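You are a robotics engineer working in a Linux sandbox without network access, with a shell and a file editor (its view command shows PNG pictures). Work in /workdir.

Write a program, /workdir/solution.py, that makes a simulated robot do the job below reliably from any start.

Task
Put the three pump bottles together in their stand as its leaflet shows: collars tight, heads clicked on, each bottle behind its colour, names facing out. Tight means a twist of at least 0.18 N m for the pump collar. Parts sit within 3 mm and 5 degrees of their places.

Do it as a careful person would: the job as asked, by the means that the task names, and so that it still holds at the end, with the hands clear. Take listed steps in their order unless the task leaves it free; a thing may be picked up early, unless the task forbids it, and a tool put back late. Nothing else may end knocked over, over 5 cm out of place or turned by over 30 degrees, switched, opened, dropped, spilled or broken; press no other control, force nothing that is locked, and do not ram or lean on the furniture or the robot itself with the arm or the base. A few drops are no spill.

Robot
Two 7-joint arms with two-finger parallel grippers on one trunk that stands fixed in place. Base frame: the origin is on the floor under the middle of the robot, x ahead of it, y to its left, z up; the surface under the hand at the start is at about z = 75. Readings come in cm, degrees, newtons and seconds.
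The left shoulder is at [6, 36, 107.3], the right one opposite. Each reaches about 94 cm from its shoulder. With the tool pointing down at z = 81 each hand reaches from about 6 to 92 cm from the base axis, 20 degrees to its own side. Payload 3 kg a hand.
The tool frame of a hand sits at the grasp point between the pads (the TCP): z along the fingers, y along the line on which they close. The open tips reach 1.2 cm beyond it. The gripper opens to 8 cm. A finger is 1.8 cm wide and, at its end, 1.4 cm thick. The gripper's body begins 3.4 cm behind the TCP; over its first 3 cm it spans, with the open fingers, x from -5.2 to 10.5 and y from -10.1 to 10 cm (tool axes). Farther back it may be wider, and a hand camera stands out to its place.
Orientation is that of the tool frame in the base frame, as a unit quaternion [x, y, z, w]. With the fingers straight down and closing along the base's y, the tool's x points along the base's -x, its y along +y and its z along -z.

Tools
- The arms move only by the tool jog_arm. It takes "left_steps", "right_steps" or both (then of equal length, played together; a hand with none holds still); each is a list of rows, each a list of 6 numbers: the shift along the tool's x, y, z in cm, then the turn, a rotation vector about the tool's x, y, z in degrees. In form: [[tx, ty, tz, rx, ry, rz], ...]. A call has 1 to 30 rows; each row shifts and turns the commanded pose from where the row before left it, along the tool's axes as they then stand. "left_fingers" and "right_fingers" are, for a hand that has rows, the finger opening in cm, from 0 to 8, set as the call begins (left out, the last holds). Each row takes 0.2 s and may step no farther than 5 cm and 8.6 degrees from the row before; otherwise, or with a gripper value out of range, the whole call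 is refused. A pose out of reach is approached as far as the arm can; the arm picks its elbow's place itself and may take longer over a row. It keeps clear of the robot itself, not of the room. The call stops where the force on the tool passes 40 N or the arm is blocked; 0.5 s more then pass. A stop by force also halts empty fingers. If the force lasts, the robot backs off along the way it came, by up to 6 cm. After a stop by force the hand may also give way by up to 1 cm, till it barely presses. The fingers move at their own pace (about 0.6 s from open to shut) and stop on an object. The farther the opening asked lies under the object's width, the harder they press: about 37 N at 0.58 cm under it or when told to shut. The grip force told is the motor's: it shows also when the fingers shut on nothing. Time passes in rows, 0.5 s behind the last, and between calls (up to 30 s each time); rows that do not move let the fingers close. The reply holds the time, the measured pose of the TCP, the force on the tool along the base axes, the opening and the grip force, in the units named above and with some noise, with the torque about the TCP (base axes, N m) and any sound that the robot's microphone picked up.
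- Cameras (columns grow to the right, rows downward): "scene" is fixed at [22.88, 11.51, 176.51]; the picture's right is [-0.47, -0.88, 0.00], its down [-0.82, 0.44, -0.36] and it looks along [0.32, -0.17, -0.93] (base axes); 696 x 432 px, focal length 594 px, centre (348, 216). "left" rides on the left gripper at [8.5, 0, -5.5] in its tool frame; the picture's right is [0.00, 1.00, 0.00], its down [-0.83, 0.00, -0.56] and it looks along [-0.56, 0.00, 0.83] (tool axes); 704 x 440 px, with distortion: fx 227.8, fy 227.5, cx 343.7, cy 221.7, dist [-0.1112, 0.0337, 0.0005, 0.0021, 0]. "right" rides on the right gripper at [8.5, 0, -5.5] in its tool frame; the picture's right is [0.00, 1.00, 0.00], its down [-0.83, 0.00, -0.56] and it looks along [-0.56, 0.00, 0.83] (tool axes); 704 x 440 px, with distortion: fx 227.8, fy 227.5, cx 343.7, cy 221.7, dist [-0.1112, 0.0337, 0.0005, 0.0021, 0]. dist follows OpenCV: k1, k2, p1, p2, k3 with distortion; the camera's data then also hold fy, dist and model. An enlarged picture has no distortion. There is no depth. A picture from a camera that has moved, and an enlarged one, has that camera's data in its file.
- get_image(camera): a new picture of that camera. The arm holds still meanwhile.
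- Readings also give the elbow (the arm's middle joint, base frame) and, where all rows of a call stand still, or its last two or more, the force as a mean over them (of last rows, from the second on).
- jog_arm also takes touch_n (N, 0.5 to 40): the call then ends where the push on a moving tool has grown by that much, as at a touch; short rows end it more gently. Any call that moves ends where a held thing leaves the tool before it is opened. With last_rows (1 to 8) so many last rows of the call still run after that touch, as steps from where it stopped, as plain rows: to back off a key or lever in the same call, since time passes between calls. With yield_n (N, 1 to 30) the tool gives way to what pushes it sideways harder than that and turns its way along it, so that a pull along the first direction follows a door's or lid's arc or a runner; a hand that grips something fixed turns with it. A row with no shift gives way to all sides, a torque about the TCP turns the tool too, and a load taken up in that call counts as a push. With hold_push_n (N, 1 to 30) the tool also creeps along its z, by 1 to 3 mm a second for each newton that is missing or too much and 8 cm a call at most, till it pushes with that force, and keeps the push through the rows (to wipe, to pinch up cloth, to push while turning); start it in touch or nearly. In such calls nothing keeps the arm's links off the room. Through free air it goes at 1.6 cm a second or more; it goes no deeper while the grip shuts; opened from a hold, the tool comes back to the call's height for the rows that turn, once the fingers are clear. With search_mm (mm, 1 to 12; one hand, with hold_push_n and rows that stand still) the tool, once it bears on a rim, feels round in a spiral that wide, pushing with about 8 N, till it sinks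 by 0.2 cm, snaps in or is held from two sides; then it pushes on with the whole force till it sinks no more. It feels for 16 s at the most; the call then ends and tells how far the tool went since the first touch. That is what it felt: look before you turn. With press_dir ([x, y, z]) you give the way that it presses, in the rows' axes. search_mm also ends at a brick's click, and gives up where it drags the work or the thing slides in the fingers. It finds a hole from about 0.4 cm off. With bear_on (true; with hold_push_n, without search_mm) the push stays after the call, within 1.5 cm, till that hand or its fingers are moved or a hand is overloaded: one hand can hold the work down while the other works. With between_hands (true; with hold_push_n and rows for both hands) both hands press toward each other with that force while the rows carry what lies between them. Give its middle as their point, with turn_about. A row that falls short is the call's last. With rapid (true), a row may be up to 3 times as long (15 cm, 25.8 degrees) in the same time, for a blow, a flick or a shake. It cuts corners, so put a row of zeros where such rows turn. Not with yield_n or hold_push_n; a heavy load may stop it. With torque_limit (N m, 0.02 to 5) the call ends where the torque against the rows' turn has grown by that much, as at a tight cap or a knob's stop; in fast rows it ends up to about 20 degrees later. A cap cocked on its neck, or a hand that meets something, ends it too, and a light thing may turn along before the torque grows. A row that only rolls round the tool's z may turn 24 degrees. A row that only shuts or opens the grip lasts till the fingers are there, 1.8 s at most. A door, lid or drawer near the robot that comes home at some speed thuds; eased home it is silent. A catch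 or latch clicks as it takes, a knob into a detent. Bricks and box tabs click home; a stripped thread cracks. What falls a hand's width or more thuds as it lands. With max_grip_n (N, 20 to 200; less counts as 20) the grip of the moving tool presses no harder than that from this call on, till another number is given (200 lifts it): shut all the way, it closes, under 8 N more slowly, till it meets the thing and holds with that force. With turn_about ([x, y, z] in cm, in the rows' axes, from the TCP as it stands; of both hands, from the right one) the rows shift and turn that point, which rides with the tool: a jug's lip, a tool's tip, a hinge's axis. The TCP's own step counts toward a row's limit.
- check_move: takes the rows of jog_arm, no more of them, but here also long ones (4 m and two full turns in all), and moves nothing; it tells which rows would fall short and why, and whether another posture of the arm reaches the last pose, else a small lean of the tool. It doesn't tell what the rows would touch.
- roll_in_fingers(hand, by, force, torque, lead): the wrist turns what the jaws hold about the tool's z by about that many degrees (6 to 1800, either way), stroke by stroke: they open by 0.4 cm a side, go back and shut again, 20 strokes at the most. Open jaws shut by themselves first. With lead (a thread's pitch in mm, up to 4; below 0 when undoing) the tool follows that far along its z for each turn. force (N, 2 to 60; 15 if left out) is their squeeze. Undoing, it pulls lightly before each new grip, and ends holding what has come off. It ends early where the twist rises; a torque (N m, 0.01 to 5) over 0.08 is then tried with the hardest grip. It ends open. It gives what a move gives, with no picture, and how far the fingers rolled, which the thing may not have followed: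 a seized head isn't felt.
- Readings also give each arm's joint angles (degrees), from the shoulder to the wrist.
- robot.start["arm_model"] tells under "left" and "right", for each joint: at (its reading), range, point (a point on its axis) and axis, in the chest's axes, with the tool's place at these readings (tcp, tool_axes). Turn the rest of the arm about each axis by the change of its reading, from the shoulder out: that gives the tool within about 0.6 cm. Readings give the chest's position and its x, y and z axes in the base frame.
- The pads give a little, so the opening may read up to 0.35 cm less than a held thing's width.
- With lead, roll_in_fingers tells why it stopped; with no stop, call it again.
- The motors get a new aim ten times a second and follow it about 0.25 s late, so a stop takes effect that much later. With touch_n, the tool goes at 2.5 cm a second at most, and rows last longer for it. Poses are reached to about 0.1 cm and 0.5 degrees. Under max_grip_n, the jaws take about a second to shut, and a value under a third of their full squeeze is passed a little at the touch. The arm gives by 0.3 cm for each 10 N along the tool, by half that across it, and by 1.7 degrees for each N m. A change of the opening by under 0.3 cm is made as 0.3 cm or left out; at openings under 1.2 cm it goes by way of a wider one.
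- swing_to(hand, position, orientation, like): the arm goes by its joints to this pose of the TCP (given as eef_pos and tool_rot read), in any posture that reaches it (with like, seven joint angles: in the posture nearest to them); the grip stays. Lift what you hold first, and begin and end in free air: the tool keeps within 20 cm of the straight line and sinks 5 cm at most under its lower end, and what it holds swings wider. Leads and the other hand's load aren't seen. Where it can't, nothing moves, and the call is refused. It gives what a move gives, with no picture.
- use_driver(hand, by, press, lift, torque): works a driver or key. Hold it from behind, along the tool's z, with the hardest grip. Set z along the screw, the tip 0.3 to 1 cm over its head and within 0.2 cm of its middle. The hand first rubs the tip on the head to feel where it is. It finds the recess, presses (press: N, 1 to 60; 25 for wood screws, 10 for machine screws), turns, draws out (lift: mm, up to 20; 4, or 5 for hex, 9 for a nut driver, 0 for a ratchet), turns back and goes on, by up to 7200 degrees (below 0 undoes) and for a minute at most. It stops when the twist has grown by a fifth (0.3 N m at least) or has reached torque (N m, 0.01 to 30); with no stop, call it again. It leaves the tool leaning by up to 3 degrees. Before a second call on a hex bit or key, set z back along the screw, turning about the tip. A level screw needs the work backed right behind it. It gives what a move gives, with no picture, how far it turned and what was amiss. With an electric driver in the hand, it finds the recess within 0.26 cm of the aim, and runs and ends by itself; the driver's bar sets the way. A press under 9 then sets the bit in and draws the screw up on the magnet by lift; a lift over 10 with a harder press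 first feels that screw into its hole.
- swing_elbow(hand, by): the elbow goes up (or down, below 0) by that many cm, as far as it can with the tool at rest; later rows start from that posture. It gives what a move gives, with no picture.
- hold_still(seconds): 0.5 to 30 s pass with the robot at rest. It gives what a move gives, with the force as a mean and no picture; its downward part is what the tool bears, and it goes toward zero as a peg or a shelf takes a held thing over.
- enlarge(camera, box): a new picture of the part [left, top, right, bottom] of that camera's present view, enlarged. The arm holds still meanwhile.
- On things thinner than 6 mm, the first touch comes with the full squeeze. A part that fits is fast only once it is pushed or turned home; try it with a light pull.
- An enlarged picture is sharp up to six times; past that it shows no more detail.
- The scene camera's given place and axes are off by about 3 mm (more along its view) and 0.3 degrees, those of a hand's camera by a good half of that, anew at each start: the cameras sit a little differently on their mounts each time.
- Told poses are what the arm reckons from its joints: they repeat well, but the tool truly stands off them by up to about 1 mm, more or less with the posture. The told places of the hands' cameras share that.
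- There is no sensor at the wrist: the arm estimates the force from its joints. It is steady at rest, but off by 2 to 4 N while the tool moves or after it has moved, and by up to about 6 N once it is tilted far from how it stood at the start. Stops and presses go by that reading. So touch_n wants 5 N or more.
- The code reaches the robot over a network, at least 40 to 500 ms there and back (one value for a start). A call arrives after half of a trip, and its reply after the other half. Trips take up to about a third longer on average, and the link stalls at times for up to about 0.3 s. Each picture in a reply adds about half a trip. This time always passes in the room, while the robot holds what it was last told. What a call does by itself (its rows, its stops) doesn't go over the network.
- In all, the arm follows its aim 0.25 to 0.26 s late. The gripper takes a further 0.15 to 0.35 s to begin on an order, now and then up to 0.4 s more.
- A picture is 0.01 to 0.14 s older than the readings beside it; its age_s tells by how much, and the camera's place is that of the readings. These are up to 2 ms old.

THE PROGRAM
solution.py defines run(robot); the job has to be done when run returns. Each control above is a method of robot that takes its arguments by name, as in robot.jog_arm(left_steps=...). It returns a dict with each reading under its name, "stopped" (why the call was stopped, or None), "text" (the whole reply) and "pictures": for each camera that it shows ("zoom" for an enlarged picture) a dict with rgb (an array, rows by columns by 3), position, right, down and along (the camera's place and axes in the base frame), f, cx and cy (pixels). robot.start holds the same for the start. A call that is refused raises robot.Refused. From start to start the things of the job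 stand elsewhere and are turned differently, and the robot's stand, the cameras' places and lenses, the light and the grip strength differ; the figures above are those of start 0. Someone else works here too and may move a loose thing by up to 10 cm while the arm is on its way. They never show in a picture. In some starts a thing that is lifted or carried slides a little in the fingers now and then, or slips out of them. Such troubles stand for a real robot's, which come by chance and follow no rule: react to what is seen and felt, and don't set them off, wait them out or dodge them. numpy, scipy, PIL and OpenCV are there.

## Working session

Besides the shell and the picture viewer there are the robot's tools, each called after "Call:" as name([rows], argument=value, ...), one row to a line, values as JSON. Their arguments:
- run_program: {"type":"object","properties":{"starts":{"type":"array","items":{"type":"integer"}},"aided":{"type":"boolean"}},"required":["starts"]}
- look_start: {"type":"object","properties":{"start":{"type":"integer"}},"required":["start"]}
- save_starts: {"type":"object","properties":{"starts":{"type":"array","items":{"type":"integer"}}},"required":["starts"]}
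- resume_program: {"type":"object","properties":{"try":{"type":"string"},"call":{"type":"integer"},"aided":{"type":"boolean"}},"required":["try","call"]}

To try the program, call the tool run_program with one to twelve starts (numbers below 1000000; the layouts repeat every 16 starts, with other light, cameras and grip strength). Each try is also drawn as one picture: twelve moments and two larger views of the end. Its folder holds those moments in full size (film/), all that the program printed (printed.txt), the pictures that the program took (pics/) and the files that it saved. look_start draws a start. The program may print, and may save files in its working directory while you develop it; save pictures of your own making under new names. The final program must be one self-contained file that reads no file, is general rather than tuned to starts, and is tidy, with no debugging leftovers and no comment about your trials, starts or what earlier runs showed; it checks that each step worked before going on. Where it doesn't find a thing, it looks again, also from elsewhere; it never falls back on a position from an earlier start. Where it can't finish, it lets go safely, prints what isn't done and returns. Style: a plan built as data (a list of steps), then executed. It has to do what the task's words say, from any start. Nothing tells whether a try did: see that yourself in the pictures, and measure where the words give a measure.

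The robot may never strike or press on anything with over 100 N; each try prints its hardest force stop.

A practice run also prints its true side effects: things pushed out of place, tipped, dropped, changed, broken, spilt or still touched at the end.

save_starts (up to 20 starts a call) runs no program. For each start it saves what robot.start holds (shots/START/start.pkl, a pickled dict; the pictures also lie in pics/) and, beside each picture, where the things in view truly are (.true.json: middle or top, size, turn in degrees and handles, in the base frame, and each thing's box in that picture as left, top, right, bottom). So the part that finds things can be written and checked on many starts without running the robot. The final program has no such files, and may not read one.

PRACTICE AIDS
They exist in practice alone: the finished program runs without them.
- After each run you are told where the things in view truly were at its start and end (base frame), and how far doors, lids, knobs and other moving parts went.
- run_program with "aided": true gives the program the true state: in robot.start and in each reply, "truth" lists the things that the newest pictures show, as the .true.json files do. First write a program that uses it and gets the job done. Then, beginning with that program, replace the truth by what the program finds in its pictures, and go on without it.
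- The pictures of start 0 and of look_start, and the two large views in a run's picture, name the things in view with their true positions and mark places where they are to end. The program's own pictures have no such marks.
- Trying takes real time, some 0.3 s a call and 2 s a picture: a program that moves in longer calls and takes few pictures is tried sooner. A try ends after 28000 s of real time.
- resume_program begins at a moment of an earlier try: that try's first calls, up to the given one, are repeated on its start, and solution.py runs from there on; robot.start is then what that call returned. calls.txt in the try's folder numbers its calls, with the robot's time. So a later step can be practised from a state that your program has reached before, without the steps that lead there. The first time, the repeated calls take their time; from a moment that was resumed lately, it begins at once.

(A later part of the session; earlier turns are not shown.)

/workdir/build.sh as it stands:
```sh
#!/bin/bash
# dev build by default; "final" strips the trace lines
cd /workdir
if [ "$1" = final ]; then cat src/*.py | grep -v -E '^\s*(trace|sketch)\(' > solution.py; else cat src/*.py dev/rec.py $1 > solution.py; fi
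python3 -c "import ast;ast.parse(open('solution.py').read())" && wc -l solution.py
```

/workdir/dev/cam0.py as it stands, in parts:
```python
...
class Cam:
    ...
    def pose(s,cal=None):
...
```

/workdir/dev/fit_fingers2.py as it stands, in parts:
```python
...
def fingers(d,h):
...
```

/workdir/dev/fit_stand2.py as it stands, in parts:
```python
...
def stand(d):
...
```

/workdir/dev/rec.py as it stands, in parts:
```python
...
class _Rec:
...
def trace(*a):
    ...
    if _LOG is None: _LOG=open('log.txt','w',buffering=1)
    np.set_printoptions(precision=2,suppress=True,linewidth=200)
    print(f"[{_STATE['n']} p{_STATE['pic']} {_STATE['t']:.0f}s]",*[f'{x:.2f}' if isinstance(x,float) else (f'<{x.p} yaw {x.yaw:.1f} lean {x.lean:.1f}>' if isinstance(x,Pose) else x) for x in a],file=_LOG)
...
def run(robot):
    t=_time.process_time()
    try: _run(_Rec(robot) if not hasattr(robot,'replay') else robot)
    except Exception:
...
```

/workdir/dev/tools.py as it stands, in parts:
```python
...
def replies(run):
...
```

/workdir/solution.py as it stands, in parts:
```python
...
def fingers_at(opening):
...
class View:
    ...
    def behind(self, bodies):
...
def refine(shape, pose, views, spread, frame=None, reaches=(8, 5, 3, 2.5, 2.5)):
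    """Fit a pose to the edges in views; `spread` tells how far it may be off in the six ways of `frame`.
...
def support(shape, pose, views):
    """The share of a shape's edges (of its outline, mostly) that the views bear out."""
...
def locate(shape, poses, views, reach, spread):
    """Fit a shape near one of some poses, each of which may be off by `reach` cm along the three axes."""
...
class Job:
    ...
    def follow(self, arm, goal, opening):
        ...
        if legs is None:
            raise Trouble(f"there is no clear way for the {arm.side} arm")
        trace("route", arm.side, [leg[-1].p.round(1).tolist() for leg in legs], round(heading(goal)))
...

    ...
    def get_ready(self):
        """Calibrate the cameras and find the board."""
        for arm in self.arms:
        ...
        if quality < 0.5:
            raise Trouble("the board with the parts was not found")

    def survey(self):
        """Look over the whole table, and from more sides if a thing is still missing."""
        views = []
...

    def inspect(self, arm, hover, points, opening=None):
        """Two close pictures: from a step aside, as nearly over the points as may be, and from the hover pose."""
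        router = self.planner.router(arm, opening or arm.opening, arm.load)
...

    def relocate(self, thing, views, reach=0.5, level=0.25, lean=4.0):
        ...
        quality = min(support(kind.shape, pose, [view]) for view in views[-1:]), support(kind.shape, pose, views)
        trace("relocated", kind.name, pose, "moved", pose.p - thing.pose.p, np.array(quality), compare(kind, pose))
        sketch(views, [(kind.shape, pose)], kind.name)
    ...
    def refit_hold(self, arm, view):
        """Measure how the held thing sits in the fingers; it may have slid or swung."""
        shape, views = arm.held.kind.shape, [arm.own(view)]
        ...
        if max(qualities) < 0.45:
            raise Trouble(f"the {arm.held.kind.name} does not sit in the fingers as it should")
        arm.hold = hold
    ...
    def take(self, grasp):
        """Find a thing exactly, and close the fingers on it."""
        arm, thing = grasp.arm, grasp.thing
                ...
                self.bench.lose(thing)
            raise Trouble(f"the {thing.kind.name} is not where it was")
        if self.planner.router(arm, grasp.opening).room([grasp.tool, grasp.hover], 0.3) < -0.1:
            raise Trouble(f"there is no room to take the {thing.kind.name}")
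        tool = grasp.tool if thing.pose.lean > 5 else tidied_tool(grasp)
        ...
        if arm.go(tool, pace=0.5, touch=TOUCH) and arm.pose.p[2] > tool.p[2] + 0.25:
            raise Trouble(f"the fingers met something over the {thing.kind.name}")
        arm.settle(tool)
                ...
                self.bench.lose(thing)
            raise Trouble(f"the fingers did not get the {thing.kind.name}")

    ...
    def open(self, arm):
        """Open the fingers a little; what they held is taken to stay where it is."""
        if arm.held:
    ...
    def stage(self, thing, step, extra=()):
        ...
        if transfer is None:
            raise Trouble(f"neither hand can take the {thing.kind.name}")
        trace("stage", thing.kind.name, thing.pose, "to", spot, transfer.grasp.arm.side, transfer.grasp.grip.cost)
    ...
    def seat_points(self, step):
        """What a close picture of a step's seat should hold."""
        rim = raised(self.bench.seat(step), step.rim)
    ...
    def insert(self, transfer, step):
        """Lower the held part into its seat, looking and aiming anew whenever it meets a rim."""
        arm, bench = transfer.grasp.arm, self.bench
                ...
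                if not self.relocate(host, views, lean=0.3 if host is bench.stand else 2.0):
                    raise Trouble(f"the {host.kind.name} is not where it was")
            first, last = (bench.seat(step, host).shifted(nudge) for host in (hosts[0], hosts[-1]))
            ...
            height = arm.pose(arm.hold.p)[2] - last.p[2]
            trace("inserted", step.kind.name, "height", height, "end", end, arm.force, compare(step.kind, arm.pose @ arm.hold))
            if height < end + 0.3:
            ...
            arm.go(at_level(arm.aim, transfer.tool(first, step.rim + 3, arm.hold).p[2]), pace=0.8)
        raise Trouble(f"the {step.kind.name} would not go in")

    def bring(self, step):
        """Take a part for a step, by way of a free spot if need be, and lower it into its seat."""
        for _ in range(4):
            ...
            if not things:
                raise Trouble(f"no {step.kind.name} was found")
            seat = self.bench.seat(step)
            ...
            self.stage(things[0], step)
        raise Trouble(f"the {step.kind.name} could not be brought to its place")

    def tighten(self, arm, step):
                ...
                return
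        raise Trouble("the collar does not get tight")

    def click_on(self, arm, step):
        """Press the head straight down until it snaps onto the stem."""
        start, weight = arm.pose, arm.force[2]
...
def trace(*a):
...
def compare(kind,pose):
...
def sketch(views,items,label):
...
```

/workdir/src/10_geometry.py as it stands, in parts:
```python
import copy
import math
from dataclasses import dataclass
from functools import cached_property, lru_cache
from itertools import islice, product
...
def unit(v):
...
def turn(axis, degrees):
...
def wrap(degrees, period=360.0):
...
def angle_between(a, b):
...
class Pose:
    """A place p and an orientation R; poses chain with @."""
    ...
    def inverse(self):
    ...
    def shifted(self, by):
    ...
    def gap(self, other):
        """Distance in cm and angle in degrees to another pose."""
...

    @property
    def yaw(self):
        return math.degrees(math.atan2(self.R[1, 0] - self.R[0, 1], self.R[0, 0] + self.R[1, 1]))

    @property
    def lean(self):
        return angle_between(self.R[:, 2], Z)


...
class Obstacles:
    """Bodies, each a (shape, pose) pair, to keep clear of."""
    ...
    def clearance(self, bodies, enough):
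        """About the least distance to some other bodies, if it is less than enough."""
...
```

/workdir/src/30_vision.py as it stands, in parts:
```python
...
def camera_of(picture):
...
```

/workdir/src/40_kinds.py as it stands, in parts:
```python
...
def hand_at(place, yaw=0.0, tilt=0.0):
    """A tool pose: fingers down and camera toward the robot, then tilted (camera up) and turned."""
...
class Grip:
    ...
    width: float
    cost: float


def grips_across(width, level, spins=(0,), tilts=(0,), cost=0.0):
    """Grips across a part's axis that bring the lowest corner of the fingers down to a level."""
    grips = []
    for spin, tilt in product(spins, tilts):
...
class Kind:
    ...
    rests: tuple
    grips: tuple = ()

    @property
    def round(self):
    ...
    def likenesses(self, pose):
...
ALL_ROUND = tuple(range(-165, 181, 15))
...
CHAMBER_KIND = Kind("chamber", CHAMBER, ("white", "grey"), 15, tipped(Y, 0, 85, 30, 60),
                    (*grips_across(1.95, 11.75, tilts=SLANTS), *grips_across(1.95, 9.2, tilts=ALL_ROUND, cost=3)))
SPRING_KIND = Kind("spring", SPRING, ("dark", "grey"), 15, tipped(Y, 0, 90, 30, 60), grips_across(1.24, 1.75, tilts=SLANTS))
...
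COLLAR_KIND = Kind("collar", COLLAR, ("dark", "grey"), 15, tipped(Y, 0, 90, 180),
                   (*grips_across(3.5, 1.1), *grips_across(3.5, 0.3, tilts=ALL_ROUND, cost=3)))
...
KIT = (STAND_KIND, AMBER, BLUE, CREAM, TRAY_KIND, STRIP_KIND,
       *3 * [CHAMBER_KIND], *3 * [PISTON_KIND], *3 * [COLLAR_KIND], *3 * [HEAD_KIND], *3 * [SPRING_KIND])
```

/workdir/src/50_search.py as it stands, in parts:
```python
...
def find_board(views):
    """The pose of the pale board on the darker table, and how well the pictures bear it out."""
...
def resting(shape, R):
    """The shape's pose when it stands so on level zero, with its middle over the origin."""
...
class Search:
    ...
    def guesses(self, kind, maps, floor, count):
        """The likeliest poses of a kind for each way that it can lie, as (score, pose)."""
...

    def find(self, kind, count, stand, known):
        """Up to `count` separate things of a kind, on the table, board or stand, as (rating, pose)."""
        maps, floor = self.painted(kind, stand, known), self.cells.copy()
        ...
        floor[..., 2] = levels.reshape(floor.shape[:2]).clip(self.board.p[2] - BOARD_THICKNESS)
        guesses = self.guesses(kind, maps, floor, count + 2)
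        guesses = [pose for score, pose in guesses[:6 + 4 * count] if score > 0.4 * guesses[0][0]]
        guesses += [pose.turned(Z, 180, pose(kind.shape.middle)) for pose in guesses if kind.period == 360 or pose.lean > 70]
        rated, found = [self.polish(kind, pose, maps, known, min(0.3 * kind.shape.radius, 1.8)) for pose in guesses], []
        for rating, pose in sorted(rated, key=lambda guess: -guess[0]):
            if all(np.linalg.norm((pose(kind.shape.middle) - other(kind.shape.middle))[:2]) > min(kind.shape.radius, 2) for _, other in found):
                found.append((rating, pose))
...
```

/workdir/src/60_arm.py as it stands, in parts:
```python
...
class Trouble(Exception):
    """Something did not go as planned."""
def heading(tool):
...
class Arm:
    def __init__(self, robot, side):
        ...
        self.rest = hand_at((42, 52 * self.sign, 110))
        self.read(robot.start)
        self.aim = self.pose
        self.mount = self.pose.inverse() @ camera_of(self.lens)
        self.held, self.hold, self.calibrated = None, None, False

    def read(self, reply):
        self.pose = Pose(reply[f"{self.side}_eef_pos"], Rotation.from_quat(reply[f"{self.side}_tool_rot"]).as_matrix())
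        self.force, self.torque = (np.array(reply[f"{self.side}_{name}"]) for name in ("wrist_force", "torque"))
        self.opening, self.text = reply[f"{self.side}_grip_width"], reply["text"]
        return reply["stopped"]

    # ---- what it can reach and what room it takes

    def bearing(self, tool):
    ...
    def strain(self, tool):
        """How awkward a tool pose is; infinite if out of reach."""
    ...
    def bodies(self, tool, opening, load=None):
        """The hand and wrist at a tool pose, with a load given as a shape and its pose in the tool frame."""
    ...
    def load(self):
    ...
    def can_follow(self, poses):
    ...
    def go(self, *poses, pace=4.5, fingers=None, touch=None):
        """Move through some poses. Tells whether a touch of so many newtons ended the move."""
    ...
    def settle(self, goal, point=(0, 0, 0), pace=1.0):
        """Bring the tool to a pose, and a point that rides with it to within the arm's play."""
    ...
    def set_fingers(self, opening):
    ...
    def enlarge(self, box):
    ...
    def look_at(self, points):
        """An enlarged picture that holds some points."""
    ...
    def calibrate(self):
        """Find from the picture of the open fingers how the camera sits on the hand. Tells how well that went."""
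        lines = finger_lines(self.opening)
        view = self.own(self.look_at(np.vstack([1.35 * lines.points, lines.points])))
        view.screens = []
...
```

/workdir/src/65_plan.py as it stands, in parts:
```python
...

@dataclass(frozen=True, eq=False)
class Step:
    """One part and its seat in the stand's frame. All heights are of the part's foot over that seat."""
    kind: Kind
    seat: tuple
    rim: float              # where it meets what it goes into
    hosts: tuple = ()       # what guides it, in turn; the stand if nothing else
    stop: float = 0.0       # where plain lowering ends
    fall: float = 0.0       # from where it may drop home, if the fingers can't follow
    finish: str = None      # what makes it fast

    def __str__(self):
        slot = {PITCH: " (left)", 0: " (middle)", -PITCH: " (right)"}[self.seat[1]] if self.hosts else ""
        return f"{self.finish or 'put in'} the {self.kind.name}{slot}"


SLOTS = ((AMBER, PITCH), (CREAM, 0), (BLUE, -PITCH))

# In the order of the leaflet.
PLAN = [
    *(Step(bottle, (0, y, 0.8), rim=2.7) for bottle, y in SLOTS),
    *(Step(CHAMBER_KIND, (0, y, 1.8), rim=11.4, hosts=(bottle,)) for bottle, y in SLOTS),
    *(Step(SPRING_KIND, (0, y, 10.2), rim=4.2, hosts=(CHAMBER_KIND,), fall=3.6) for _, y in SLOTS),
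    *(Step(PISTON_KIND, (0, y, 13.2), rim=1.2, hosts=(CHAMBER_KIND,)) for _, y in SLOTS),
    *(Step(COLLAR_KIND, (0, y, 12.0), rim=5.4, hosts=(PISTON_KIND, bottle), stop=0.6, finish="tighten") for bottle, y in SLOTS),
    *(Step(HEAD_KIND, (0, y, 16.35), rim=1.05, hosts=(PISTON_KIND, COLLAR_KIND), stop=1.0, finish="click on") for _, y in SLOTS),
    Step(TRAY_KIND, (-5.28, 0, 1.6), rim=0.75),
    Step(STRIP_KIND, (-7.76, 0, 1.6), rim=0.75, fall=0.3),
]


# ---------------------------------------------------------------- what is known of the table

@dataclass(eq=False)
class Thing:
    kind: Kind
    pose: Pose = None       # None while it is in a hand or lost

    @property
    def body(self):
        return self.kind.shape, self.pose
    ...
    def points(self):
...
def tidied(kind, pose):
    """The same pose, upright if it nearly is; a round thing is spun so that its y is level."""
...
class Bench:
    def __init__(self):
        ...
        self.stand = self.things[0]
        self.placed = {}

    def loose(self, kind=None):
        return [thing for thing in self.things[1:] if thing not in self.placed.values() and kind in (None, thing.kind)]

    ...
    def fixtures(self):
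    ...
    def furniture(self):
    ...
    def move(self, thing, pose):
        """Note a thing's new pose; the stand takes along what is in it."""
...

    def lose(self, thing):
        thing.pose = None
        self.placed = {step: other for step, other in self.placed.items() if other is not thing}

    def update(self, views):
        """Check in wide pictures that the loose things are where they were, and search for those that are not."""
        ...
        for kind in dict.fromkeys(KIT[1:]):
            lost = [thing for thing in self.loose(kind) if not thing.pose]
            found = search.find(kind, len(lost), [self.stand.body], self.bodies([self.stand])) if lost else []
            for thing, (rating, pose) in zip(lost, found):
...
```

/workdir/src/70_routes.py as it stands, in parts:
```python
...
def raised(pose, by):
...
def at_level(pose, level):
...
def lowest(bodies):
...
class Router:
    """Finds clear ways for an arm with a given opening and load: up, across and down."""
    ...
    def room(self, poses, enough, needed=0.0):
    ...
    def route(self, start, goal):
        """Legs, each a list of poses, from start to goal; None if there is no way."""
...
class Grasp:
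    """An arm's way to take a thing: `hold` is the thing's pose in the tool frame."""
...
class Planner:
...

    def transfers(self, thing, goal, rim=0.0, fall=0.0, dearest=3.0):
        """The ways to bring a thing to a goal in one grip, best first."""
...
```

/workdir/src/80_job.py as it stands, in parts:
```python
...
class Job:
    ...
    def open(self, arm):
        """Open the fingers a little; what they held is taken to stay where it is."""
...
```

```bash
cd /workdir; python3 - <<'EOF'
import re
def sub(path, old, new, cnt=1):
    s=open(path).read()
    assert s.count(old)>=1, (path, old)
    s=s.replace(old,new) if cnt==0 else s.replace(old,new,cnt)
    open(path,'w').write(s)
sub('dev/rec.py',"_Rec(robot) if not hasattr(robot,'replay') else robot","_Rec(robot)")
sub('dev/rec.py',"precision=2,suppress=True,linewidth=200","precision=2,suppress=True,linewidth=200,legacy='1.25'")
sub('src/60_arm.py',"self.look_at(np.vstack([1.35 * lines.points, lines.points]))","self.look_at(self.pose(np.vstack([1.35 * lines.points, lines.points])))")
sub('src/60_arm.py','''        self.opening, self.text = reply[f"{self.side}_grip_width"], reply["text"]
        return reply["stopped"]
''','''        self.opening, self.text = reply[f"{self.side}_grip_width"], reply["text"]
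        if "left the tool" in (reply["stopped"] or ""):
            self.held = None
        return reply["stopped"]
''')
sub('src/60_arm.py','''        self.read(robot.start)
        self.aim = self.pose
        self.mount = self.pose.inverse() @ camera_of(self.lens)
        self.held, self.hold, self.calibrated = None, None, False
''','''        self.held, self.hold, self.calibrated = None, None, False
        self.read(robot.start)
        self.aim = self.pose
        self.mount = self.pose.inverse() @ camera_of(self.lens)
''')
EOF
python3 - <<'EOF'
import pickle
d=pickle.load(open('/workdir/shots/0/start.pkl','rb'))
print(d.keys(), d.get('stopped'))
EOF
grep -n "fall short" -r runs/*/log.txt -l | head; python3 - <<'EOF'
import pickle,glob
seen=set()
for f in sorted(glob.glob('/workdir/runs/*/replies.pkl')):
    with open(f,'rb') as h:
        while True:
            try: n,kw,r=pickle.load(h)
            except Exception: break
            if n=='check_move':
                t=r['text'][:60]
                if t not in seen and len(seen)<6: seen.add(t); print(f,r['text'][:200])
            elif r.get('stopped'):
                import re
                t=re.sub(r'[\d.]+','#',r['stopped'])
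                if t not in seen: seen.add(t); print(n,t)
EOF
```

```text
dict_keys(['stopped', 'text', 'time_s', 'left_eef_pos', 'left_tool_rot', 'left_wrist_force', 'left_torque', 'left_grip_width', 'left_finger_force', 'left_joint angles', 'left_elbow', 'right_eef_pos', 'right_tool_rot', 'right_wrist_force', 'right_torque', 'right_grip_width', 'right_finger_force', 'right_joint angles', 'right_elbow', 'chest position', 'chest axes', 'pictures', 'arm_model']) None
runs/019_start34/log.txt
```

View /workdir/runs/019_start32/film.png

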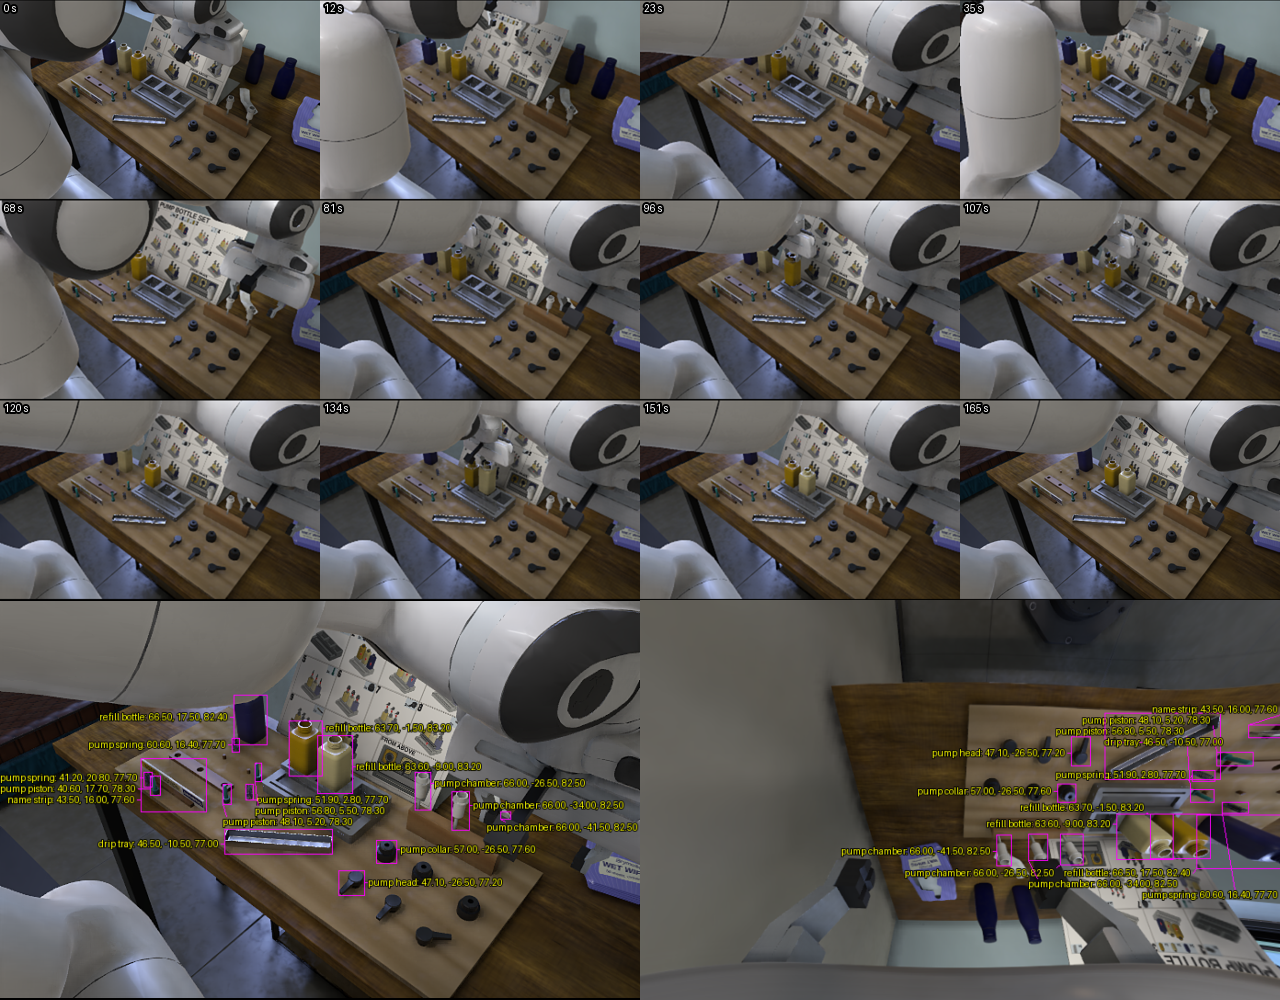

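```bash
cd /workdir; python3 - <<'EOF'
def sub(path, old, new, cnt=1):
    s=open(path).read()
    assert s.count(old)>=1, (path, old)
    s=s.replace(old,new) if cnt==0 else s.replace(old,new,cnt)
    open(path,'w').write(s)
s=open('src/70_routes.py').read()
head=s[:s.index('@dataclass\nclass Transfer')]
new='''@dataclass
class Transfer:
    """A grasp, and the likeness of the goal (as a spin) and the height over it at which the thing is let go."""
    grasp: Grasp
    goal: Pose
    spin: Pose
    height: float = 0.0
    rim: float = 0.0

    def tool(self, goal, height, hold=None):
        return raised(goal @ self.spin, height) @ (hold or self.grasp.hold).inverse()


class Planner:
    def __init__(self, bench, arms):
        self.bench, self.arms = bench, arms

    def obstacles(self, arm, but=(), extra=()):
        idle = [body for other in self.arms if other is not arm for body in other.bodies(other.rest, 8.0)]
        return Obstacles(self.bench.furniture() + self.bench.bodies(but) + idle + list(extra))

    def router(self, arm, opening, load=None, but=()):
        tops = [thing.points[:, 2].max() for thing in self.bench.loose() if thing.pose and thing not in but]
        return Router(arm, self.obstacles(arm, but), opening, load, max(tops, default=0))

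    @staticmethod
    def ranked(arm, grip, poses):
        """The reachable ones of some poses of a thing, as (cost, pose), easiest first."""
        costs = [(arm.strain(pose @ grip.tool) + 6 * abs((pose.R @ grip.tool.R)[2, 1]), pose) for pose in poses]
        return sorted((pair for pair in costs if pair[0] < 6), key=lambda pair: pair[0])

    def grasps(self, arm, thing, grip, extra=()):
        """The clear ways to take a thing with a grip, best first; `extra` are bodies yet to come."""
        obstacles = self.obstacles(arm, extra=extra)
        others = Obstacles(self.bench.fixtures() + self.bench.bodies([thing]) + list(extra))
        found = []
        for cost, pose in self.ranked(arm, grip, thing.kind.likenesses(thing.pose)):
            if len(found) > 1 and cost > sorted(pair[0] for pair in found)[1]:
                break
            for slack in (1.6, 1.0):
                grasp = Grasp(arm, thing, grip, (pose @ grip.tool).inverse() @ thing.pose, min(grip.width + slack, 8.0))
                way = [grasp.tool, grasp.hover]
                if Router(arm, obstacles, grasp.opening).room(way, 0.3, 0.08) >= 0.08:
                    found.append((cost + 1.6 - slack + 3 * (1 - Router(arm, others, grasp.opening).room(way, 1.0)), grasp))
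                    break
        return [grasp for _, grasp in sorted(found, key=lambda pair: pair[0])]

    def handiness(self, thing, extra=()):
        """The cost of the simplest grip that can take a thing."""
        grips = sorted(thing.kind.grips, key=lambda grip: grip.cost)
        return next((grip.cost for grip, arm in product(grips, self.arms) if self.grasps(arm, thing, grip, extra)), 9.0)

    def releases(self, arm, thing, grip, goal, rim, fall):
        """The clear ways to let a thing go at a goal, best first, as (pose of the thing, height)."""
        router = Router(arm, self.obstacles(arm, [thing]), min(grip.width + 1.0, 8.0))
        for _, pose in self.ranked(arm, grip, thing.kind.likenesses(goal)):
            tool = pose @ grip.tool
            height = next((h for h in np.arange(0, fall + 0.01, 0.1) if router.room([raised(tool, h)], 0.3) >= 0.12), None)
            if height is not None and router.room([raised(tool, height), raised(tool, rim + 3)], 0.3, 0.1) >= 0.1:
                yield pose, height

    def transfers(self, thing, goal, rim=0.0, fall=0.0, dearest=3.0, extra=()):
        """The ways to bring a thing to a goal in one grip, best first."""
        options = []
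        for arm, grip in product(self.arms, thing.kind.grips):
            if grip.cost < dearest and (picks := self.ranked(arm, grip, thing.kind.likenesses(thing.pose))):
                if puts := self.ranked(arm, grip, thing.kind.likenesses(goal)):
                    options.append((grip.cost + picks[0][0] + puts[0][0], arm, grip))
        for _, arm, grip in sorted(options, key=lambda option: option[0]):
            if grasps := self.grasps(arm, thing, grip, extra)[:2]:
                for (pose, height), grasp in product(islice(self.releases(arm, thing, grip, goal, rim, fall), 2), grasps):
                    yield Transfer(grasp, goal, goal.inverse() @ pose @ grip.tool @ grasp.hold, height, rim)

    def for_step(self, thing, step, extra=()):
        return self.transfers(thing, self.bench.seat(step), step.rim, max(step.fall, step.stop), extra=extra)

    def lifted(self, arm, tool, load, but=()):
        """The tool pose at which a load that was just taken has come free."""
        obstacles = self.obstacles(arm, but)
        rise = next((h for h in np.arange(2.5, 16, 1.5) if obstacles.clearance([(load[0], raised(tool, h) @ load[1])], 1) > 0.6), 2.5)
        return raised(tool, rise)

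    def path(self, transfer):
        """The tool poses of a whole transfer; None if there is no clear way."""
        grasp, arm, thing = transfer.grasp, transfer.grasp.arm, transfer.grasp.thing
        load = thing.kind.shape, grasp.hold
        lifted = self.lifted(arm, grasp.tool, load, [thing])
        there = self.router(arm, grasp.opening).route(arm.aim, grasp.hover)
        back = there and self.router(arm, grasp.grip.width, load, [thing]).route(lifted, transfer.tool(transfer.goal, transfer.rim + 3))
        if not back:
            return None
        there, back = ([pose for leg in legs for pose in leg[1:]] for legs in (there, back))
        return [*there, grasp.tool, lifted, *back, transfer.tool(transfer.goal, transfer.height)]

    def free_spots(self, thing, R, extra=()):
        """Poses at which a thing can be set down on the board with room around it, best first."""
        shape, board = thing.kind.shape, self.bench.board
        others = Obstacles(self.bench.fixtures() + self.bench.bodies([thing]) + list(extra))
        spots = []
        for x, y in product(np.arange(-13.5, 12, 2.5), np.arange(-35, 36, 2.5)):
            pose = board @ Pose((x, y, 0)) @ resting(shape, R)
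            if np.all(np.abs(board.inverse()(pose(shape.points))[:, :2]) < (15.5, 39.5)):
                if (room := others.clearance([(shape, pose)], 5)) > 1.2:
                    spots.append((np.linalg.norm(pose.p[:2] - (48, 0)) / 8 - room, pose))
        chosen = []
        for _, pose in sorted(spots, key=lambda pair: pair[0]):
            if all(pose.gap(other)[0] > 4.5 for other in chosen):
                chosen.append(pose)
        return chosen

    def stagings(self, thing, step, extra=()):
        """Transfers to free spots from which a thing can go to its seat, then any that lay it on its side."""
        kind = thing.kind
        lying = [turn(Z, yaw) @ R for R in kind.rests if abs(R[2, 2]) < 0.2 for yaw in (180, 90, 270, 0)]
        for R in [np.eye(3)] if kind.stands else lying:
            for spot in self.free_spots(thing, R, extra)[:8 if kind.stands else 3]:
                was, thing.pose = thing.pose, spot
                useful = next(self.for_step(thing, step, extra), None)
                thing.pose = was
                if useful:
                    yield from islice(self.transfers(thing, spot, fall=0.5, dearest=9), 6)
        for R in lying:
            for spot in self.free_spots(thing, R, extra)[:2]:
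                yield from islice(self.transfers(thing, spot, fall=0.5, dearest=9), 4)
'''
open('src/70_routes.py','w').write(head+new)
sub('src/40_kinds.py','''    grips: tuple = ()
''','''    grips: tuple = ()
    stands: bool = True     # whether it can stand upright by itself
''')
sub('src/40_kinds.py',"*grips_across(1.95, 9.2, tilts=ALL_ROUND, cost=3)))","*grips_across(1.95, 9.2, tilts=ALL_ROUND, cost=3)), stands=False)")

# refuted finds
sub('src/50_search.py','''    def find(self, kind, count, stand, known):
        """Up to `count` separate things of a kind, on the table, board or stand, as (rating, pose)."""''','''    def find(self, kind, count, stand, known, refuted=()):
        """Up to `count` separate things of a kind, on the table, board or stand, as (rating, pose).

        Poses that a closer look has refuted come last.
        """''')
sub('src/50_search.py','''        guesses = self.guesses(kind, maps, floor, count + 2)''','''        guesses = self.guesses(kind, maps, floor, count + 2 + len(refuted))''')
sub('src/50_search.py','''guesses[:6 + 4 * count] if''','''guesses[:6 + 4 * (count + len(refuted))] if''')
sub('src/50_search.py','''        for rating, pose in sorted(rated, key=lambda guess: -guess[0]):
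''','''
        def doubt(pose):
            return sum(np.linalg.norm(pose.p - other.p) < 0.8 and angle_between(pose.R[:, 2], other.R[:, 2]) < 15 for other in refuted)

        for rating, pose in sorted(rated, key=lambda guess: -guess[0] * 0.5 ** doubt(guess[1])):
''')
sub('src/65_plan.py','''        self.placed = {}

''','''        self.placed = {}
        self.refuted = {kind: [] for kind in KIT}

''')
sub('src/65_plan.py','''    def lose(self, thing):
        thing.pose = None
''','''    def lose(self, thing):
        """Note that a thing is not where it was believed to be."""
        self.refuted[thing.kind].append(thing.pose)
        thing.pose = None
''')
sub('src/65_plan.py',"self.bodies([self.stand])) if lost else []","self.bodies([self.stand]), self.refuted[kind]) if lost else []")
sub('src/65_plan.py',"lost = [thing for thing in self.loose(kind) if not thing.pose]","lost = [thing for thing in self.loose(kind) if not thing.pose]")
EOF
cat > src/80_job.py <<'EOF'


# ---------------------------------------------------------------- doing the job

# Where each hand takes its wide pictures, as x, y (to its own side), yaw and tilt over the board.
SURVEYS = (((4.5, 5, 0, 15), (-5, 13, 0, 20), (4.5, 27, 0, 15), (-5, 37, 0, 20)),
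           ((-3, 3, 0, 25), (9, 14, 70, 20), (9, 30, 90, 25), (-6, 46, 70, 20)))
# Sideways offsets for fresh tries at a seat.
NUDGES = ((0, 0, 0), (0, 0, 0), (0.12, 0, 0), (-0.12, 0, 0), (0, 0.12, 0), (0, -0.12, 0))
TOUCH = 6.0
TRIES = 6


def margin(points, by):
    return np.vstack([points + by * way for way in (X, -X, Y, -Y)])


def over(tool, points):
    """A tool pose raised until the fingertips are above some points."""
    return raised(tool, max(points[:, 2].max() + 1.5 - lowest([(fingers_at(1.0), tool)]), 1.5))


class Job:
    def __init__(self, robot):
        self.robot = robot
        self.arms = [Arm(robot, side) for side in ("left", "right")]
        self.bench = Bench()
        self.planner = Planner(self.bench, self.arms)
        self.transfers = {}             # how each step's part was brought
        self.fast, self.done = set(), set()
        self.way_back = None            # how the held thing can be put down where it came from

    # ---- getting about

    def make_way(self, arm):
        for other in self.arms:
            if other is not arm and other.aim.gap(other.rest)[0] > 1:
                self.follow(other, other.rest)

    def travel(self, arm, goal, opening=None):
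        self.make_way(arm)
        self.follow(arm, goal, opening)

    def follow(self, arm, goal, opening=None):
        router = self.planner.router(arm, opening or arm.opening, arm.load)
        legs = router.route(arm.aim, goal)
        if legs is None:
            raise Trouble(f"there is no clear way for the {arm.side} arm")
        trace("route", arm.side, [leg[-1].p.round(1).tolist() for leg in legs], round(heading(goal)))
        for leg in legs:
            pace = np.clip(2 * router.room(leg, 2.3), 1.2, 3.0 if arm.held else 4.5)
            arm.go(*leg[1:], pace=pace, fingers=opening if leg is legs[-1] else None)

    def choose(self, transfers):
        """The first of some transfers that has a clear path which its arm can follow."""
        for transfer in islice(transfers, 30):
            if path := self.planner.path(transfer):
                self.make_way(transfer.grasp.arm)
                if transfer.grasp.arm.can_follow(path):
                    return transfer
        return None

    # ---- looking

    def get_ready(self):
        """Calibrate the cameras and find the board."""
        for arm in self.arms:
            arm.go(at_level(arm.aim, max(arm.aim.p[2], 112)), fingers=8.0)
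        for x, y in ((48, 22), (58, 20), (42, 28)):
            views = []
            for arm in self.arms:
                arm.go(hand_at((x, y * arm.sign, 112), tilt=15))
                arm.calibrated = arm.calibrated or arm.calibrate()
                views.append(arm.enlarge((40, 0, 664, 390)))
            self.bench.board, quality = find_board(views)
            trace("board", self.bench.board, quality)
            if quality > 0.7 and all(arm.calibrated for arm in self.arms):
                return
        if quality < 0.5:
            raise Trouble("the board with the parts was not found")

    def survey(self, thorough=False):
        """Look over the whole table, and from more sides if a thing is still missing."""
        views = []
        for spots in SURVEYS:
            for arm in sorted(self.arms, key=lambda arm: -arm.aim.gap(arm.rest)[0]):
                for x, y, yaw, tilt in spots:
                    pose = self.bench.board @ hand_at((x, y * arm.sign, 28), yaw * arm.sign, tilt)
                    while arm.strain(pose) == math.inf and pose.p[0] > 35:
                        pose = pose.shifted(-X)
                    self.travel(arm, pose, 8.0)
                    views.append(arm.enlarge((88, 0, 600, 320)))
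            if spots is SURVEYS[-1] or not thorough:
                self.bench.update(views)
                if all(thing.pose for thing in self.bench.things):
                    return

    def inspect(self, arm, hover, points, opening=None):
        """Two close pictures: from a step aside, as nearly over the points as may be, and from the hover pose."""
        router = self.planner.router(arm, opening or arm.opening, arm.load)
        back, across = unit(hover.R[:, 0] * (-1, -1, 0)), unit(hover.R[:, 1] * (1, 1, 0))
        asides = [hover.shifted(by + rise * Z) for by in (6 * back, 3.5 * back, 5 * across, -5 * across, -4 * back) for rise in (1.5, 4)]
        aside = next((pose for pose in asides if arm.strain(pose) < math.inf and router.room([pose], 1.5) > 1.0
                      and router.room([hover, pose], 0.5) > 0.15), raised(hover, 2))
        views = []
        for pose in (aside, hover):
            self.travel(arm, pose, opening)
            arm.go(pose)
            carried = [arm.pose(arm.hold(arm.held.kind.shape.points))] if arm.held and pose is hover else []
            views.append(arm.look_at(np.vstack([points, *carried])).behind(arm.bodies(arm.pose, arm.opening, arm.load)[4:]))
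        return views

    def relocate(self, thing, views, reach=0.5, level=0.25, lean=4.0):
        """Fit a thing anew in close pictures. Tells whether they bear it out."""
        kind = thing.kind
        views = [view.behind(self.bench.bodies([thing]) + self.bench.fixtures()) for view in views]
        spin = 0 if kind.round else 3
        pose = locate(kind.shape, [thing.pose], views, (reach, reach, level), (0.3, 0.3, 0.3, lean, lean, spin))
        if pose.lean < 5:
            pose = refine(kind.shape, Pose(pose.p, turn(Z, pose.yaw)), views, (0.2, 0.2, 0.2, 0.7, 0.7, spin), reaches=(5, 3, 2.5))
        quality = support(kind.shape, pose, views[-1:]), support(kind.shape, pose, views)
        trace("relocated", kind.name, pose, "moved", pose.p - thing.pose.p, np.array(quality), compare(kind, pose))
        sketch(views, [(kind.shape, pose)], kind.name)
        if min(quality) > 0.5:
            self.bench.move(thing, pose)
        return min(quality) > 0.5

    def refit_hold(self, arm, view):
        """Measure how the held thing sits in the fingers; it may have slid or swung."""
        shape, views = arm.held.kind.shape, [arm.own(view)]
        pads = Pose((0, 0, 0.6))
        spread = (0.08, 0.04, 0.08, 1.0, 2.5, 0.0 if arm.held.kind.round else 2.5)
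        kept = refine(shape, arm.hold, views, spread, frame=pads)
        swung = [arm.hold.turned(Y, angle, pads.p) for angle in np.arange(-15, 16, 3 if shape.radius < 4 else 1.5)]
        slid = locate(shape, swung, views, (0.5, 0, 1.0), (0.2, 0.04, 0.2, 1.5, 1.5, spread[5]))
        qualities = [support(shape, hold, views) for hold in (kept, slid)]
        hold = slid if qualities[1] > qualities[0] + 0.05 else kept
        trace("hold", arm.held.kind.name, "kept", kept.p - arm.hold.p, arm.hold.gap(kept)[1], "slid", slid.p - arm.hold.p, arm.hold.gap(slid)[1], np.array(qualities), compare(arm.held.kind, arm.pose @ hold))
        sketch(views, [(shape, hold)], "held " + arm.held.kind.name)
        if max(qualities) < 0.45:
            raise Trouble(f"the {arm.held.kind.name} does not sit in the fingers as it should")
        arm.hold = hold

    # ---- taking and letting go

    def take(self, grasp):
        """Find a thing exactly, and close the fingers on it."""
        arm, thing = grasp.arm, grasp.thing
        views = self.inspect(arm, grasp.hover, margin(thing.points, 1.0), grasp.opening)
        if not self.relocate(thing, views, reach=0.8):
            self.miss(thing, f"the {thing.kind.name} is not where it was")
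        if self.planner.router(arm, grasp.opening).room([grasp.tool, grasp.hover], 0.3) < -0.1:
            raise Trouble(f"there is no room to take the {thing.kind.name}")
        tool = grasp.tool if thing.pose.lean > 5 else grasp.upright_tool
        arm.go(at_level(tool, grasp.hover.p[2]), pace=1.5)
        if arm.go(tool, pace=0.5, touch=TOUCH) and arm.pose.p[2] > tool.p[2] + 0.25:
            raise Trouble(f"the fingers met something over the {thing.kind.name}")
        arm.settle(tool)
        arm.set_fingers(0.0)
        trace("gripped", thing.kind.name, arm.opening, arm.force)
        if not grasp.grip.fits(arm.opening):
            self.miss(thing, f"the fingers did not get the {thing.kind.name}")

    def miss(self, thing, why):
        if thing in self.bench.loose():
            self.bench.lose(thing)
        raise Trouble(why)

    def lift(self, grasp):
        arm, thing = grasp.arm, grasp.thing
        lifted = self.planner.lifted(arm, arm.aim, (thing.kind.shape, grasp.hold), [thing])
        self.way_back = Transfer(grasp, thing.pose, Pose(), rim=lifted.p[2] - arm.aim.p[2] - 2.5)
        arm.held, arm.hold, thing.pose = thing, grasp.hold, None
        arm.go(lifted, pace=1.0)

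    def open(self, arm):
        """Open the fingers a little; what they held is taken to stay where it is."""
        if arm.held:
            arm.held.pose, arm.held = arm.pose @ arm.hold, None
        arm.set_fingers(min(arm.opening + 1.1, 8.0))

    def set_down(self, transfer):
        """Lower the held thing onto a transfer's goal and let it go."""
        arm, thing, spot = transfer.grasp.arm, transfer.grasp.thing, transfer.goal
        self.travel(arm, transfer.tool(spot, transfer.rim + 3, arm.hold))
        with suppress(Trouble):
            self.refit_hold(arm, arm.look_at(margin(arm.pose(arm.hold(thing.kind.shape.points)), 1.0)))
        arm.settle(transfer.tool(spot, transfer.rim + transfer.height + 1, arm.hold), arm.hold.p)
        arm.go(transfer.tool(spot, transfer.height - 0.15, arm.hold), pace=0.3, touch=TOUCH)
        self.open(arm)
        thing.pose = tidied(thing.kind, at_level(thing.pose, spot.p[2]))
        arm.go(over(arm.aim, thing.points), pace=0.8)

    def stage(self, thing, step, extra=()):
        """Set a thing down where it is better placed for its step."""
        transfer = self.choose(self.planner.stagings(thing, step, extra))
        if transfer is None:
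            self.miss(thing, f"neither hand can take the {thing.kind.name}")
        trace("stage", thing.kind.name, thing.pose, "to", transfer.goal, transfer.grasp.arm.side, transfer.grasp.grip.cost)
        self.take(transfer.grasp)
        self.lift(transfer.grasp)
        self.set_down(transfer)

    def clear_way(self, step):
        """Move aside the loose parts that would be shut in before their turn comes."""
        bench = self.bench
        for thing in bench.loose():
            own = [other for other in PLAN if other.kind is thing.kind and other not in bench.placed][-1]
            coming = [(other.kind.shape, bench.seat(other)) for other in PLAN[:PLAN.index(own)]
                      if other not in bench.placed and other.kind is not thing.kind]
            if thing.pose and coming and Obstacles(coming).clearance([thing.body], 12) < 12:
                if self.planner.handiness(thing, coming) > self.planner.handiness(thing) + 1.1:
                    self.stage(thing, own, coming)

    # ---- putting a part in its place

    def seat_points(self, step):
        """What a close picture of a step's seat should hold."""
        rim = raised(self.bench.seat(step), step.rim)
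        return margin(rim.p[None], 2.5) if step.hosts else margin(rim(step.kind.shape.points * (1, 1, 0)), 2.0)

    def find_hosts(self, step, views):
        for host in self.bench.hosts(step):
            if not self.relocate(host, views, lean=0.3 if host is self.bench.stand else 2.0):
                self.done -= {other for other, thing in self.bench.placed.items() if thing is host}
                raise Trouble(f"the {host.kind.name} is not where it was")

    def insert(self, transfer, step):
        """Lower the held part into its seat, looking and aiming anew whenever it meets a rim."""
        arm, bench = transfer.grasp.arm, self.bench
        hosts, end = bench.hosts(step), max(step.stop, transfer.height)
        for nudge in NUDGES:
            views = self.inspect(arm, transfer.tool(bench.seat(step, hosts[0]), step.rim + 3, arm.hold), self.seat_points(step))
            self.refit_hold(arm, views[-1])
            self.find_hosts(step, views)
            first, last = (bench.seat(step, host).shifted(nudge) for host in (hosts[0], hosts[-1]))
            arm.go(transfer.tool(first, step.rim + 1.5, arm.hold), pace=1.0)
            arm.settle(transfer.tool(first, step.rim + 0.3, arm.hold), arm.hold.p)
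            inside = max(step.rim - 0.6, end)
            way = [(first, inside), (last, max(inside - 0.8, end)), (last, end - (0.0 if transfer.height or step.stop > 0.8 else 0.15))]
            arm.go(*(transfer.tool(seat, height, arm.hold) for seat, height in way), pace=0.4, touch=TOUCH)
            height = arm.pose(arm.hold.p)[2] - last.p[2]
            trace("inserted", step.kind.name, "height", height, "end", end, arm.force, compare(step.kind, arm.pose @ arm.hold))
            if height < end + 0.3:
                bench.placed[step] = arm.held
                arm.held.pose, arm.held = arm.pose @ arm.hold, None
                return
            arm.go(at_level(arm.aim, transfer.tool(first, step.rim + 3, arm.hold).p[2]), pace=0.8)
        raise Trouble(f"the {step.kind.name} would not go in")

    def bring(self, step):
        """Take a part for a step, by way of a free spot if need be, and lower it into its seat."""
        for _ in range(4):
            things = sorted((thing for thing in self.bench.loose(step.kind) if thing.pose), key=lambda thing: -thing.pose.p[1])
            if not things:
                raise Trouble(f"no {step.kind.name} was found")
            for thing in things:
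                if transfer := self.choose(self.planner.for_step(thing, step)):
                    trace("transfer", thing.kind.name, thing.pose, transfer.grasp.arm.side, "cost", transfer.grasp.grip.cost, "open", transfer.grasp.opening, "height", transfer.height)
                    self.take(transfer.grasp)
                    self.transfers[step] = transfer
                    self.lift(transfer.grasp)
                    return self.insert(transfer, step)
            self.stage(things[0], step)
        raise Trouble(f"the {step.kind.name} could not be brought to its place")

    def tighten(self, arm, step):
        """Screw the collar down, measure the twist that it bears, and turn the bottle back square."""
        seat = self.bench.seat(step, self.bench.hosts(step)[-1])
        home = hand_at(seat(COLLAR_KIND.grips[0].tool.p), heading(arm.aim))
        self.open(arm)
        for turns in range(6):
            arm.settle(raised(home, max(step.stop - 0.2 * turns, 0)))
            stop = arm.read(self.robot.roll_in_fingers(hand=arm.side, by=240, force=25, torque=0.28, lead=3))
            arm.aim = arm.pose
            trace("rolled", stop, arm.pose.p, heading(arm.pose), arm.text[-120:].replace("\n", " | "), compare(step.kind, seat))
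            if stop:
                break
        for _ in range(3):
            arm.settle(home)
            slack = arm.torque[2]
            arm.set_fingers(0.0)
            for _ in range(20):
                pose = arm.aim.turned(Z, -2)
                arm.go(pose, pose, pose)
                if arm.torque[2] - slack > 0.33:
                    break
            loaded = arm.torque[2]
            self.open(arm)
            trace("twist", _, slack, loaded, arm.torque[2], compare(step.kind, seat))
            if loaded - arm.torque[2] > 0.22:
                self.fast.add(step)
                arm.settle(home)
                arm.set_fingers(0.0)
                arm.go(arm.aim.turned(Z, 4.5), pace=0.5)
                return
        raise Trouble("the collar does not get tight")

    def click_on(self, arm, step):
        """Press the head straight down until it snaps onto the stem."""
        start, weight = arm.pose, arm.force[2]
        for _ in range(22):
            pose = arm.aim.shifted(0.5 * (start.p - arm.pose.p) * (1, 1, 0) - 0.12 * Z)
            arm.go(pose, pose, pose)
            trace("press", arm.pose.p, arm.force, "snap" in arm.text)
            if "snap" in arm.text or arm.force[2] - weight > 31:
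                self.fast.add(step)
                break
        arm.aim = raised(arm.pose, -0.03 * (arm.force[2] - weight))
        arm.go(raised(arm.pose, -0.1), pace=0.2)

    def check(self, step):
        """Look at a placed part. Tells how far it is off its seat: in cm, in lean and in turn."""
        bench, thing, transfer = self.bench, self.bench.placed[step], self.transfers[step]
        arm, host = transfer.grasp.arm, bench.hosts(step)[-1]
        thing.pose = bench.seat(step, host) @ transfer.spin
        hover = over(transfer.grasp.tool, np.vstack([thing.points, host.points]))
        if arm.aim.gap(hover)[0] < 9:
            arm.go(at_level(arm.aim, hover.p[2]), pace=0.8)
        views = self.inspect(arm, hover, np.vstack([self.seat_points(step), thing.top]))
        if step.finish == "tighten":
            views.insert(0, arm.look_at(np.vstack([bench.stand.points, host.points])))
            self.relocate(bench.stand, views[:1], level=0, lean=0.3)
        self.relocate(host, views, lean=0.3 if host is bench.stand else 2.0)
        thing.pose = bench.seat(step, host) @ transfer.spin
        if not self.relocate(thing, views, level=max(min(step.rim, 1.5), 0.7)):
            bench.lose(thing)
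            self.fast.discard(step)
            raise Trouble(f"the {step.kind.name} is not seen in its place")
        off = bench.seat(step, host).inverse() @ thing.pose
        turned = bench.stand.pose.inverse() @ (host if step.finish == "tighten" else thing).pose
        spin = 0.0 if step.kind.round and not step.finish else wrap(turned.yaw, 90 if step.finish == "tighten" else step.kind.period)
        trace("CHECK", str(step), off, "spin", spin)
        return float(np.linalg.norm(off.p)), off.lean, spin

    def do(self, step):
        """Carry out a step and see that it worked; a part that is fast but turned is set square."""
        if step not in self.bench.placed:
            self.clear_way(step)
            self.bring(step)
            arm = self.transfers[step].grasp.arm
            if step.finish:
                FINISHES[step.finish](self, arm, step)
            self.open(arm)
        for _ in range(4):
            distance, lean, spin = self.check(step)
            seated = distance < 0.25 and lean < 4.5 and (not step.finish or step in self.fast)
            if seated and abs(spin) < 3.5:
                return
            if not step.finish:
                del self.bench.placed[step]
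                raise Trouble(f"the {step.kind.name} does not sit in its place")
            grasp = self.transfers[step].grasp
            self.take(grasp)
            if seated:
                grasp.arm.go(grasp.arm.aim.turned(Z, -spin, grasp.thing.pose.p), pace=0.5)
            else:
                FINISHES[step.finish](self, grasp.arm, step)
            self.open(grasp.arm)
        raise Trouble(f"the {step.kind.name} does not sit in its place")

    # ---- when things go wrong

    def let_go(self):
        """Put back what is still held, and open the fingers."""
        for arm in self.arms:
            if arm.held and self.way_back.grasp.grip.fits(arm.opening):
                with suppress(Trouble):
                    self.set_down(self.way_back)
            if arm.held or arm.gripping:
                arm.held = None
                self.open(arm)

    def recover(self, step, thorough):
        """Free the hands and look over the table; a part that slipped out over its seat is looked for there first."""
        self.let_go()
        transfer = self.transfers.get(step)
        if transfer and not transfer.grasp.thing.pose and step not in self.bench.placed:
            if np.linalg.norm((transfer.grasp.arm.pose(transfer.grasp.hold.p) - self.bench.seat(step).p)[:2]) < 1.5:
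                self.bench.placed[step] = transfer.grasp.thing
                with suppress(Trouble):
                    self.check(step)
        self.survey(thorough)

    def work(self, plan):
        """Do the steps in their order, trying each anew after trouble."""
        troubles = dict.fromkeys(plan, 0)
        while step := next((step for step in plan if step not in self.done), None):
            try:
                trace("STEP", str(step))
                if troubles[step] or not self.bench.stand.pose:
                    self.recover(step, thorough=troubles[step] > 1)
                if not self.bench.stand.pose:
                    raise Trouble("the stand was not found")
                self.do(step)
                self.done.add(step)
            except Trouble as trouble:
                print(f"{step}: {trouble}")
                trace("TROUBLE", str(step), trouble)
                troubles[step] += 1
                if troubles[step] == TRIES:
                    return

    def retire(self):
        self.let_go()
        for arm in sorted(self.arms, key=lambda arm: -arm.aim.gap(arm.rest)[0]):
            with suppress(Trouble):
                self.follow(arm, arm.rest)


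FINISHES = {"tighten": Job.tighten, "click on": Job.click_on}


def run(robot):
    job = Job(robot)
    try:
        job.get_ready()
        job.work(PLAN)
        job.retire()
    except Trouble as trouble:
        print(trouble)
    left = [str(step) for step in PLAN if step not in job.done]
    print("Not done: " + ", ".join(left) if left else "All steps are done.")
EOF
python3 - <<'EOF'
def sub(path, old, new, cnt=1):
    s=open(path).read()
    assert s.count(old)>=1, (path, old)
    s=s.replace(old,new) if cnt==0 else s.replace(old,new,cnt)
    open(path,'w').write(s)
sub('src/10_geometry.py',"import math\n","import math\nfrom contextlib import suppress\n")
sub('src/40_kinds.py','''    cost: float

''','''    cost: float

    def fits(self, opening):
        return max(self.width - 0.45, 0.07) < opening < self.width + 0.3

''')
sub('src/70_routes.py','''    @property
    def hover(self):''','''    @property
    def upright_tool(self):
        """The tool pose if the thing is taken to stand exactly upright."""
        upright, point = Pose(R=turn(Z, self.thing.pose.yaw)), self.hold.inverse().p
        return Pose(self.thing.pose(point) - upright(point), upright.R) @ self.hold.inverse()

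    @property
    def hover(self):''')
sub('src/60_arm.py','''        self.opening, self.text = reply[f"{self.side}_grip_width"], reply["text"]
''','''        self.opening, self.text = reply[f"{self.side}_grip_width"], reply["text"]
        self.gripping = reply[f"{self.side}_finger_force"] > 5
''')
sub('src/80_job.py','''        troubles = dict.fromkeys(plan, 0)
        while step := next((step for step in plan if step not in self.done), None):
            try:
                trace("STEP", str(step))
                if troubles[step] or not self.bench.stand.pose:
                    self.recover(step, thorough=troubles[step] > 1)
''','''        troubles, unsure = dict.fromkeys(plan, 0), True
        while step := next((step for step in plan if step not in self.done), None):
            try:
                trace("STEP", str(step))
                if unsure:
                    self.recover(step, thorough=troubles[step] > 1)
''')
sub('src/80_job.py','''                self.done.add(step)
            except''','''                self.done.add(step)
                unsure = False
            except''')
sub('src/80_job.py','''                troubles[step] += 1
''','''                troubles[step], unsure = troubles[step] + 1, True
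''')
EOF
./build.sh; python3 -m pyflakes solution.py 2>/dev/null | head
```

```text
1748 solution.py
```

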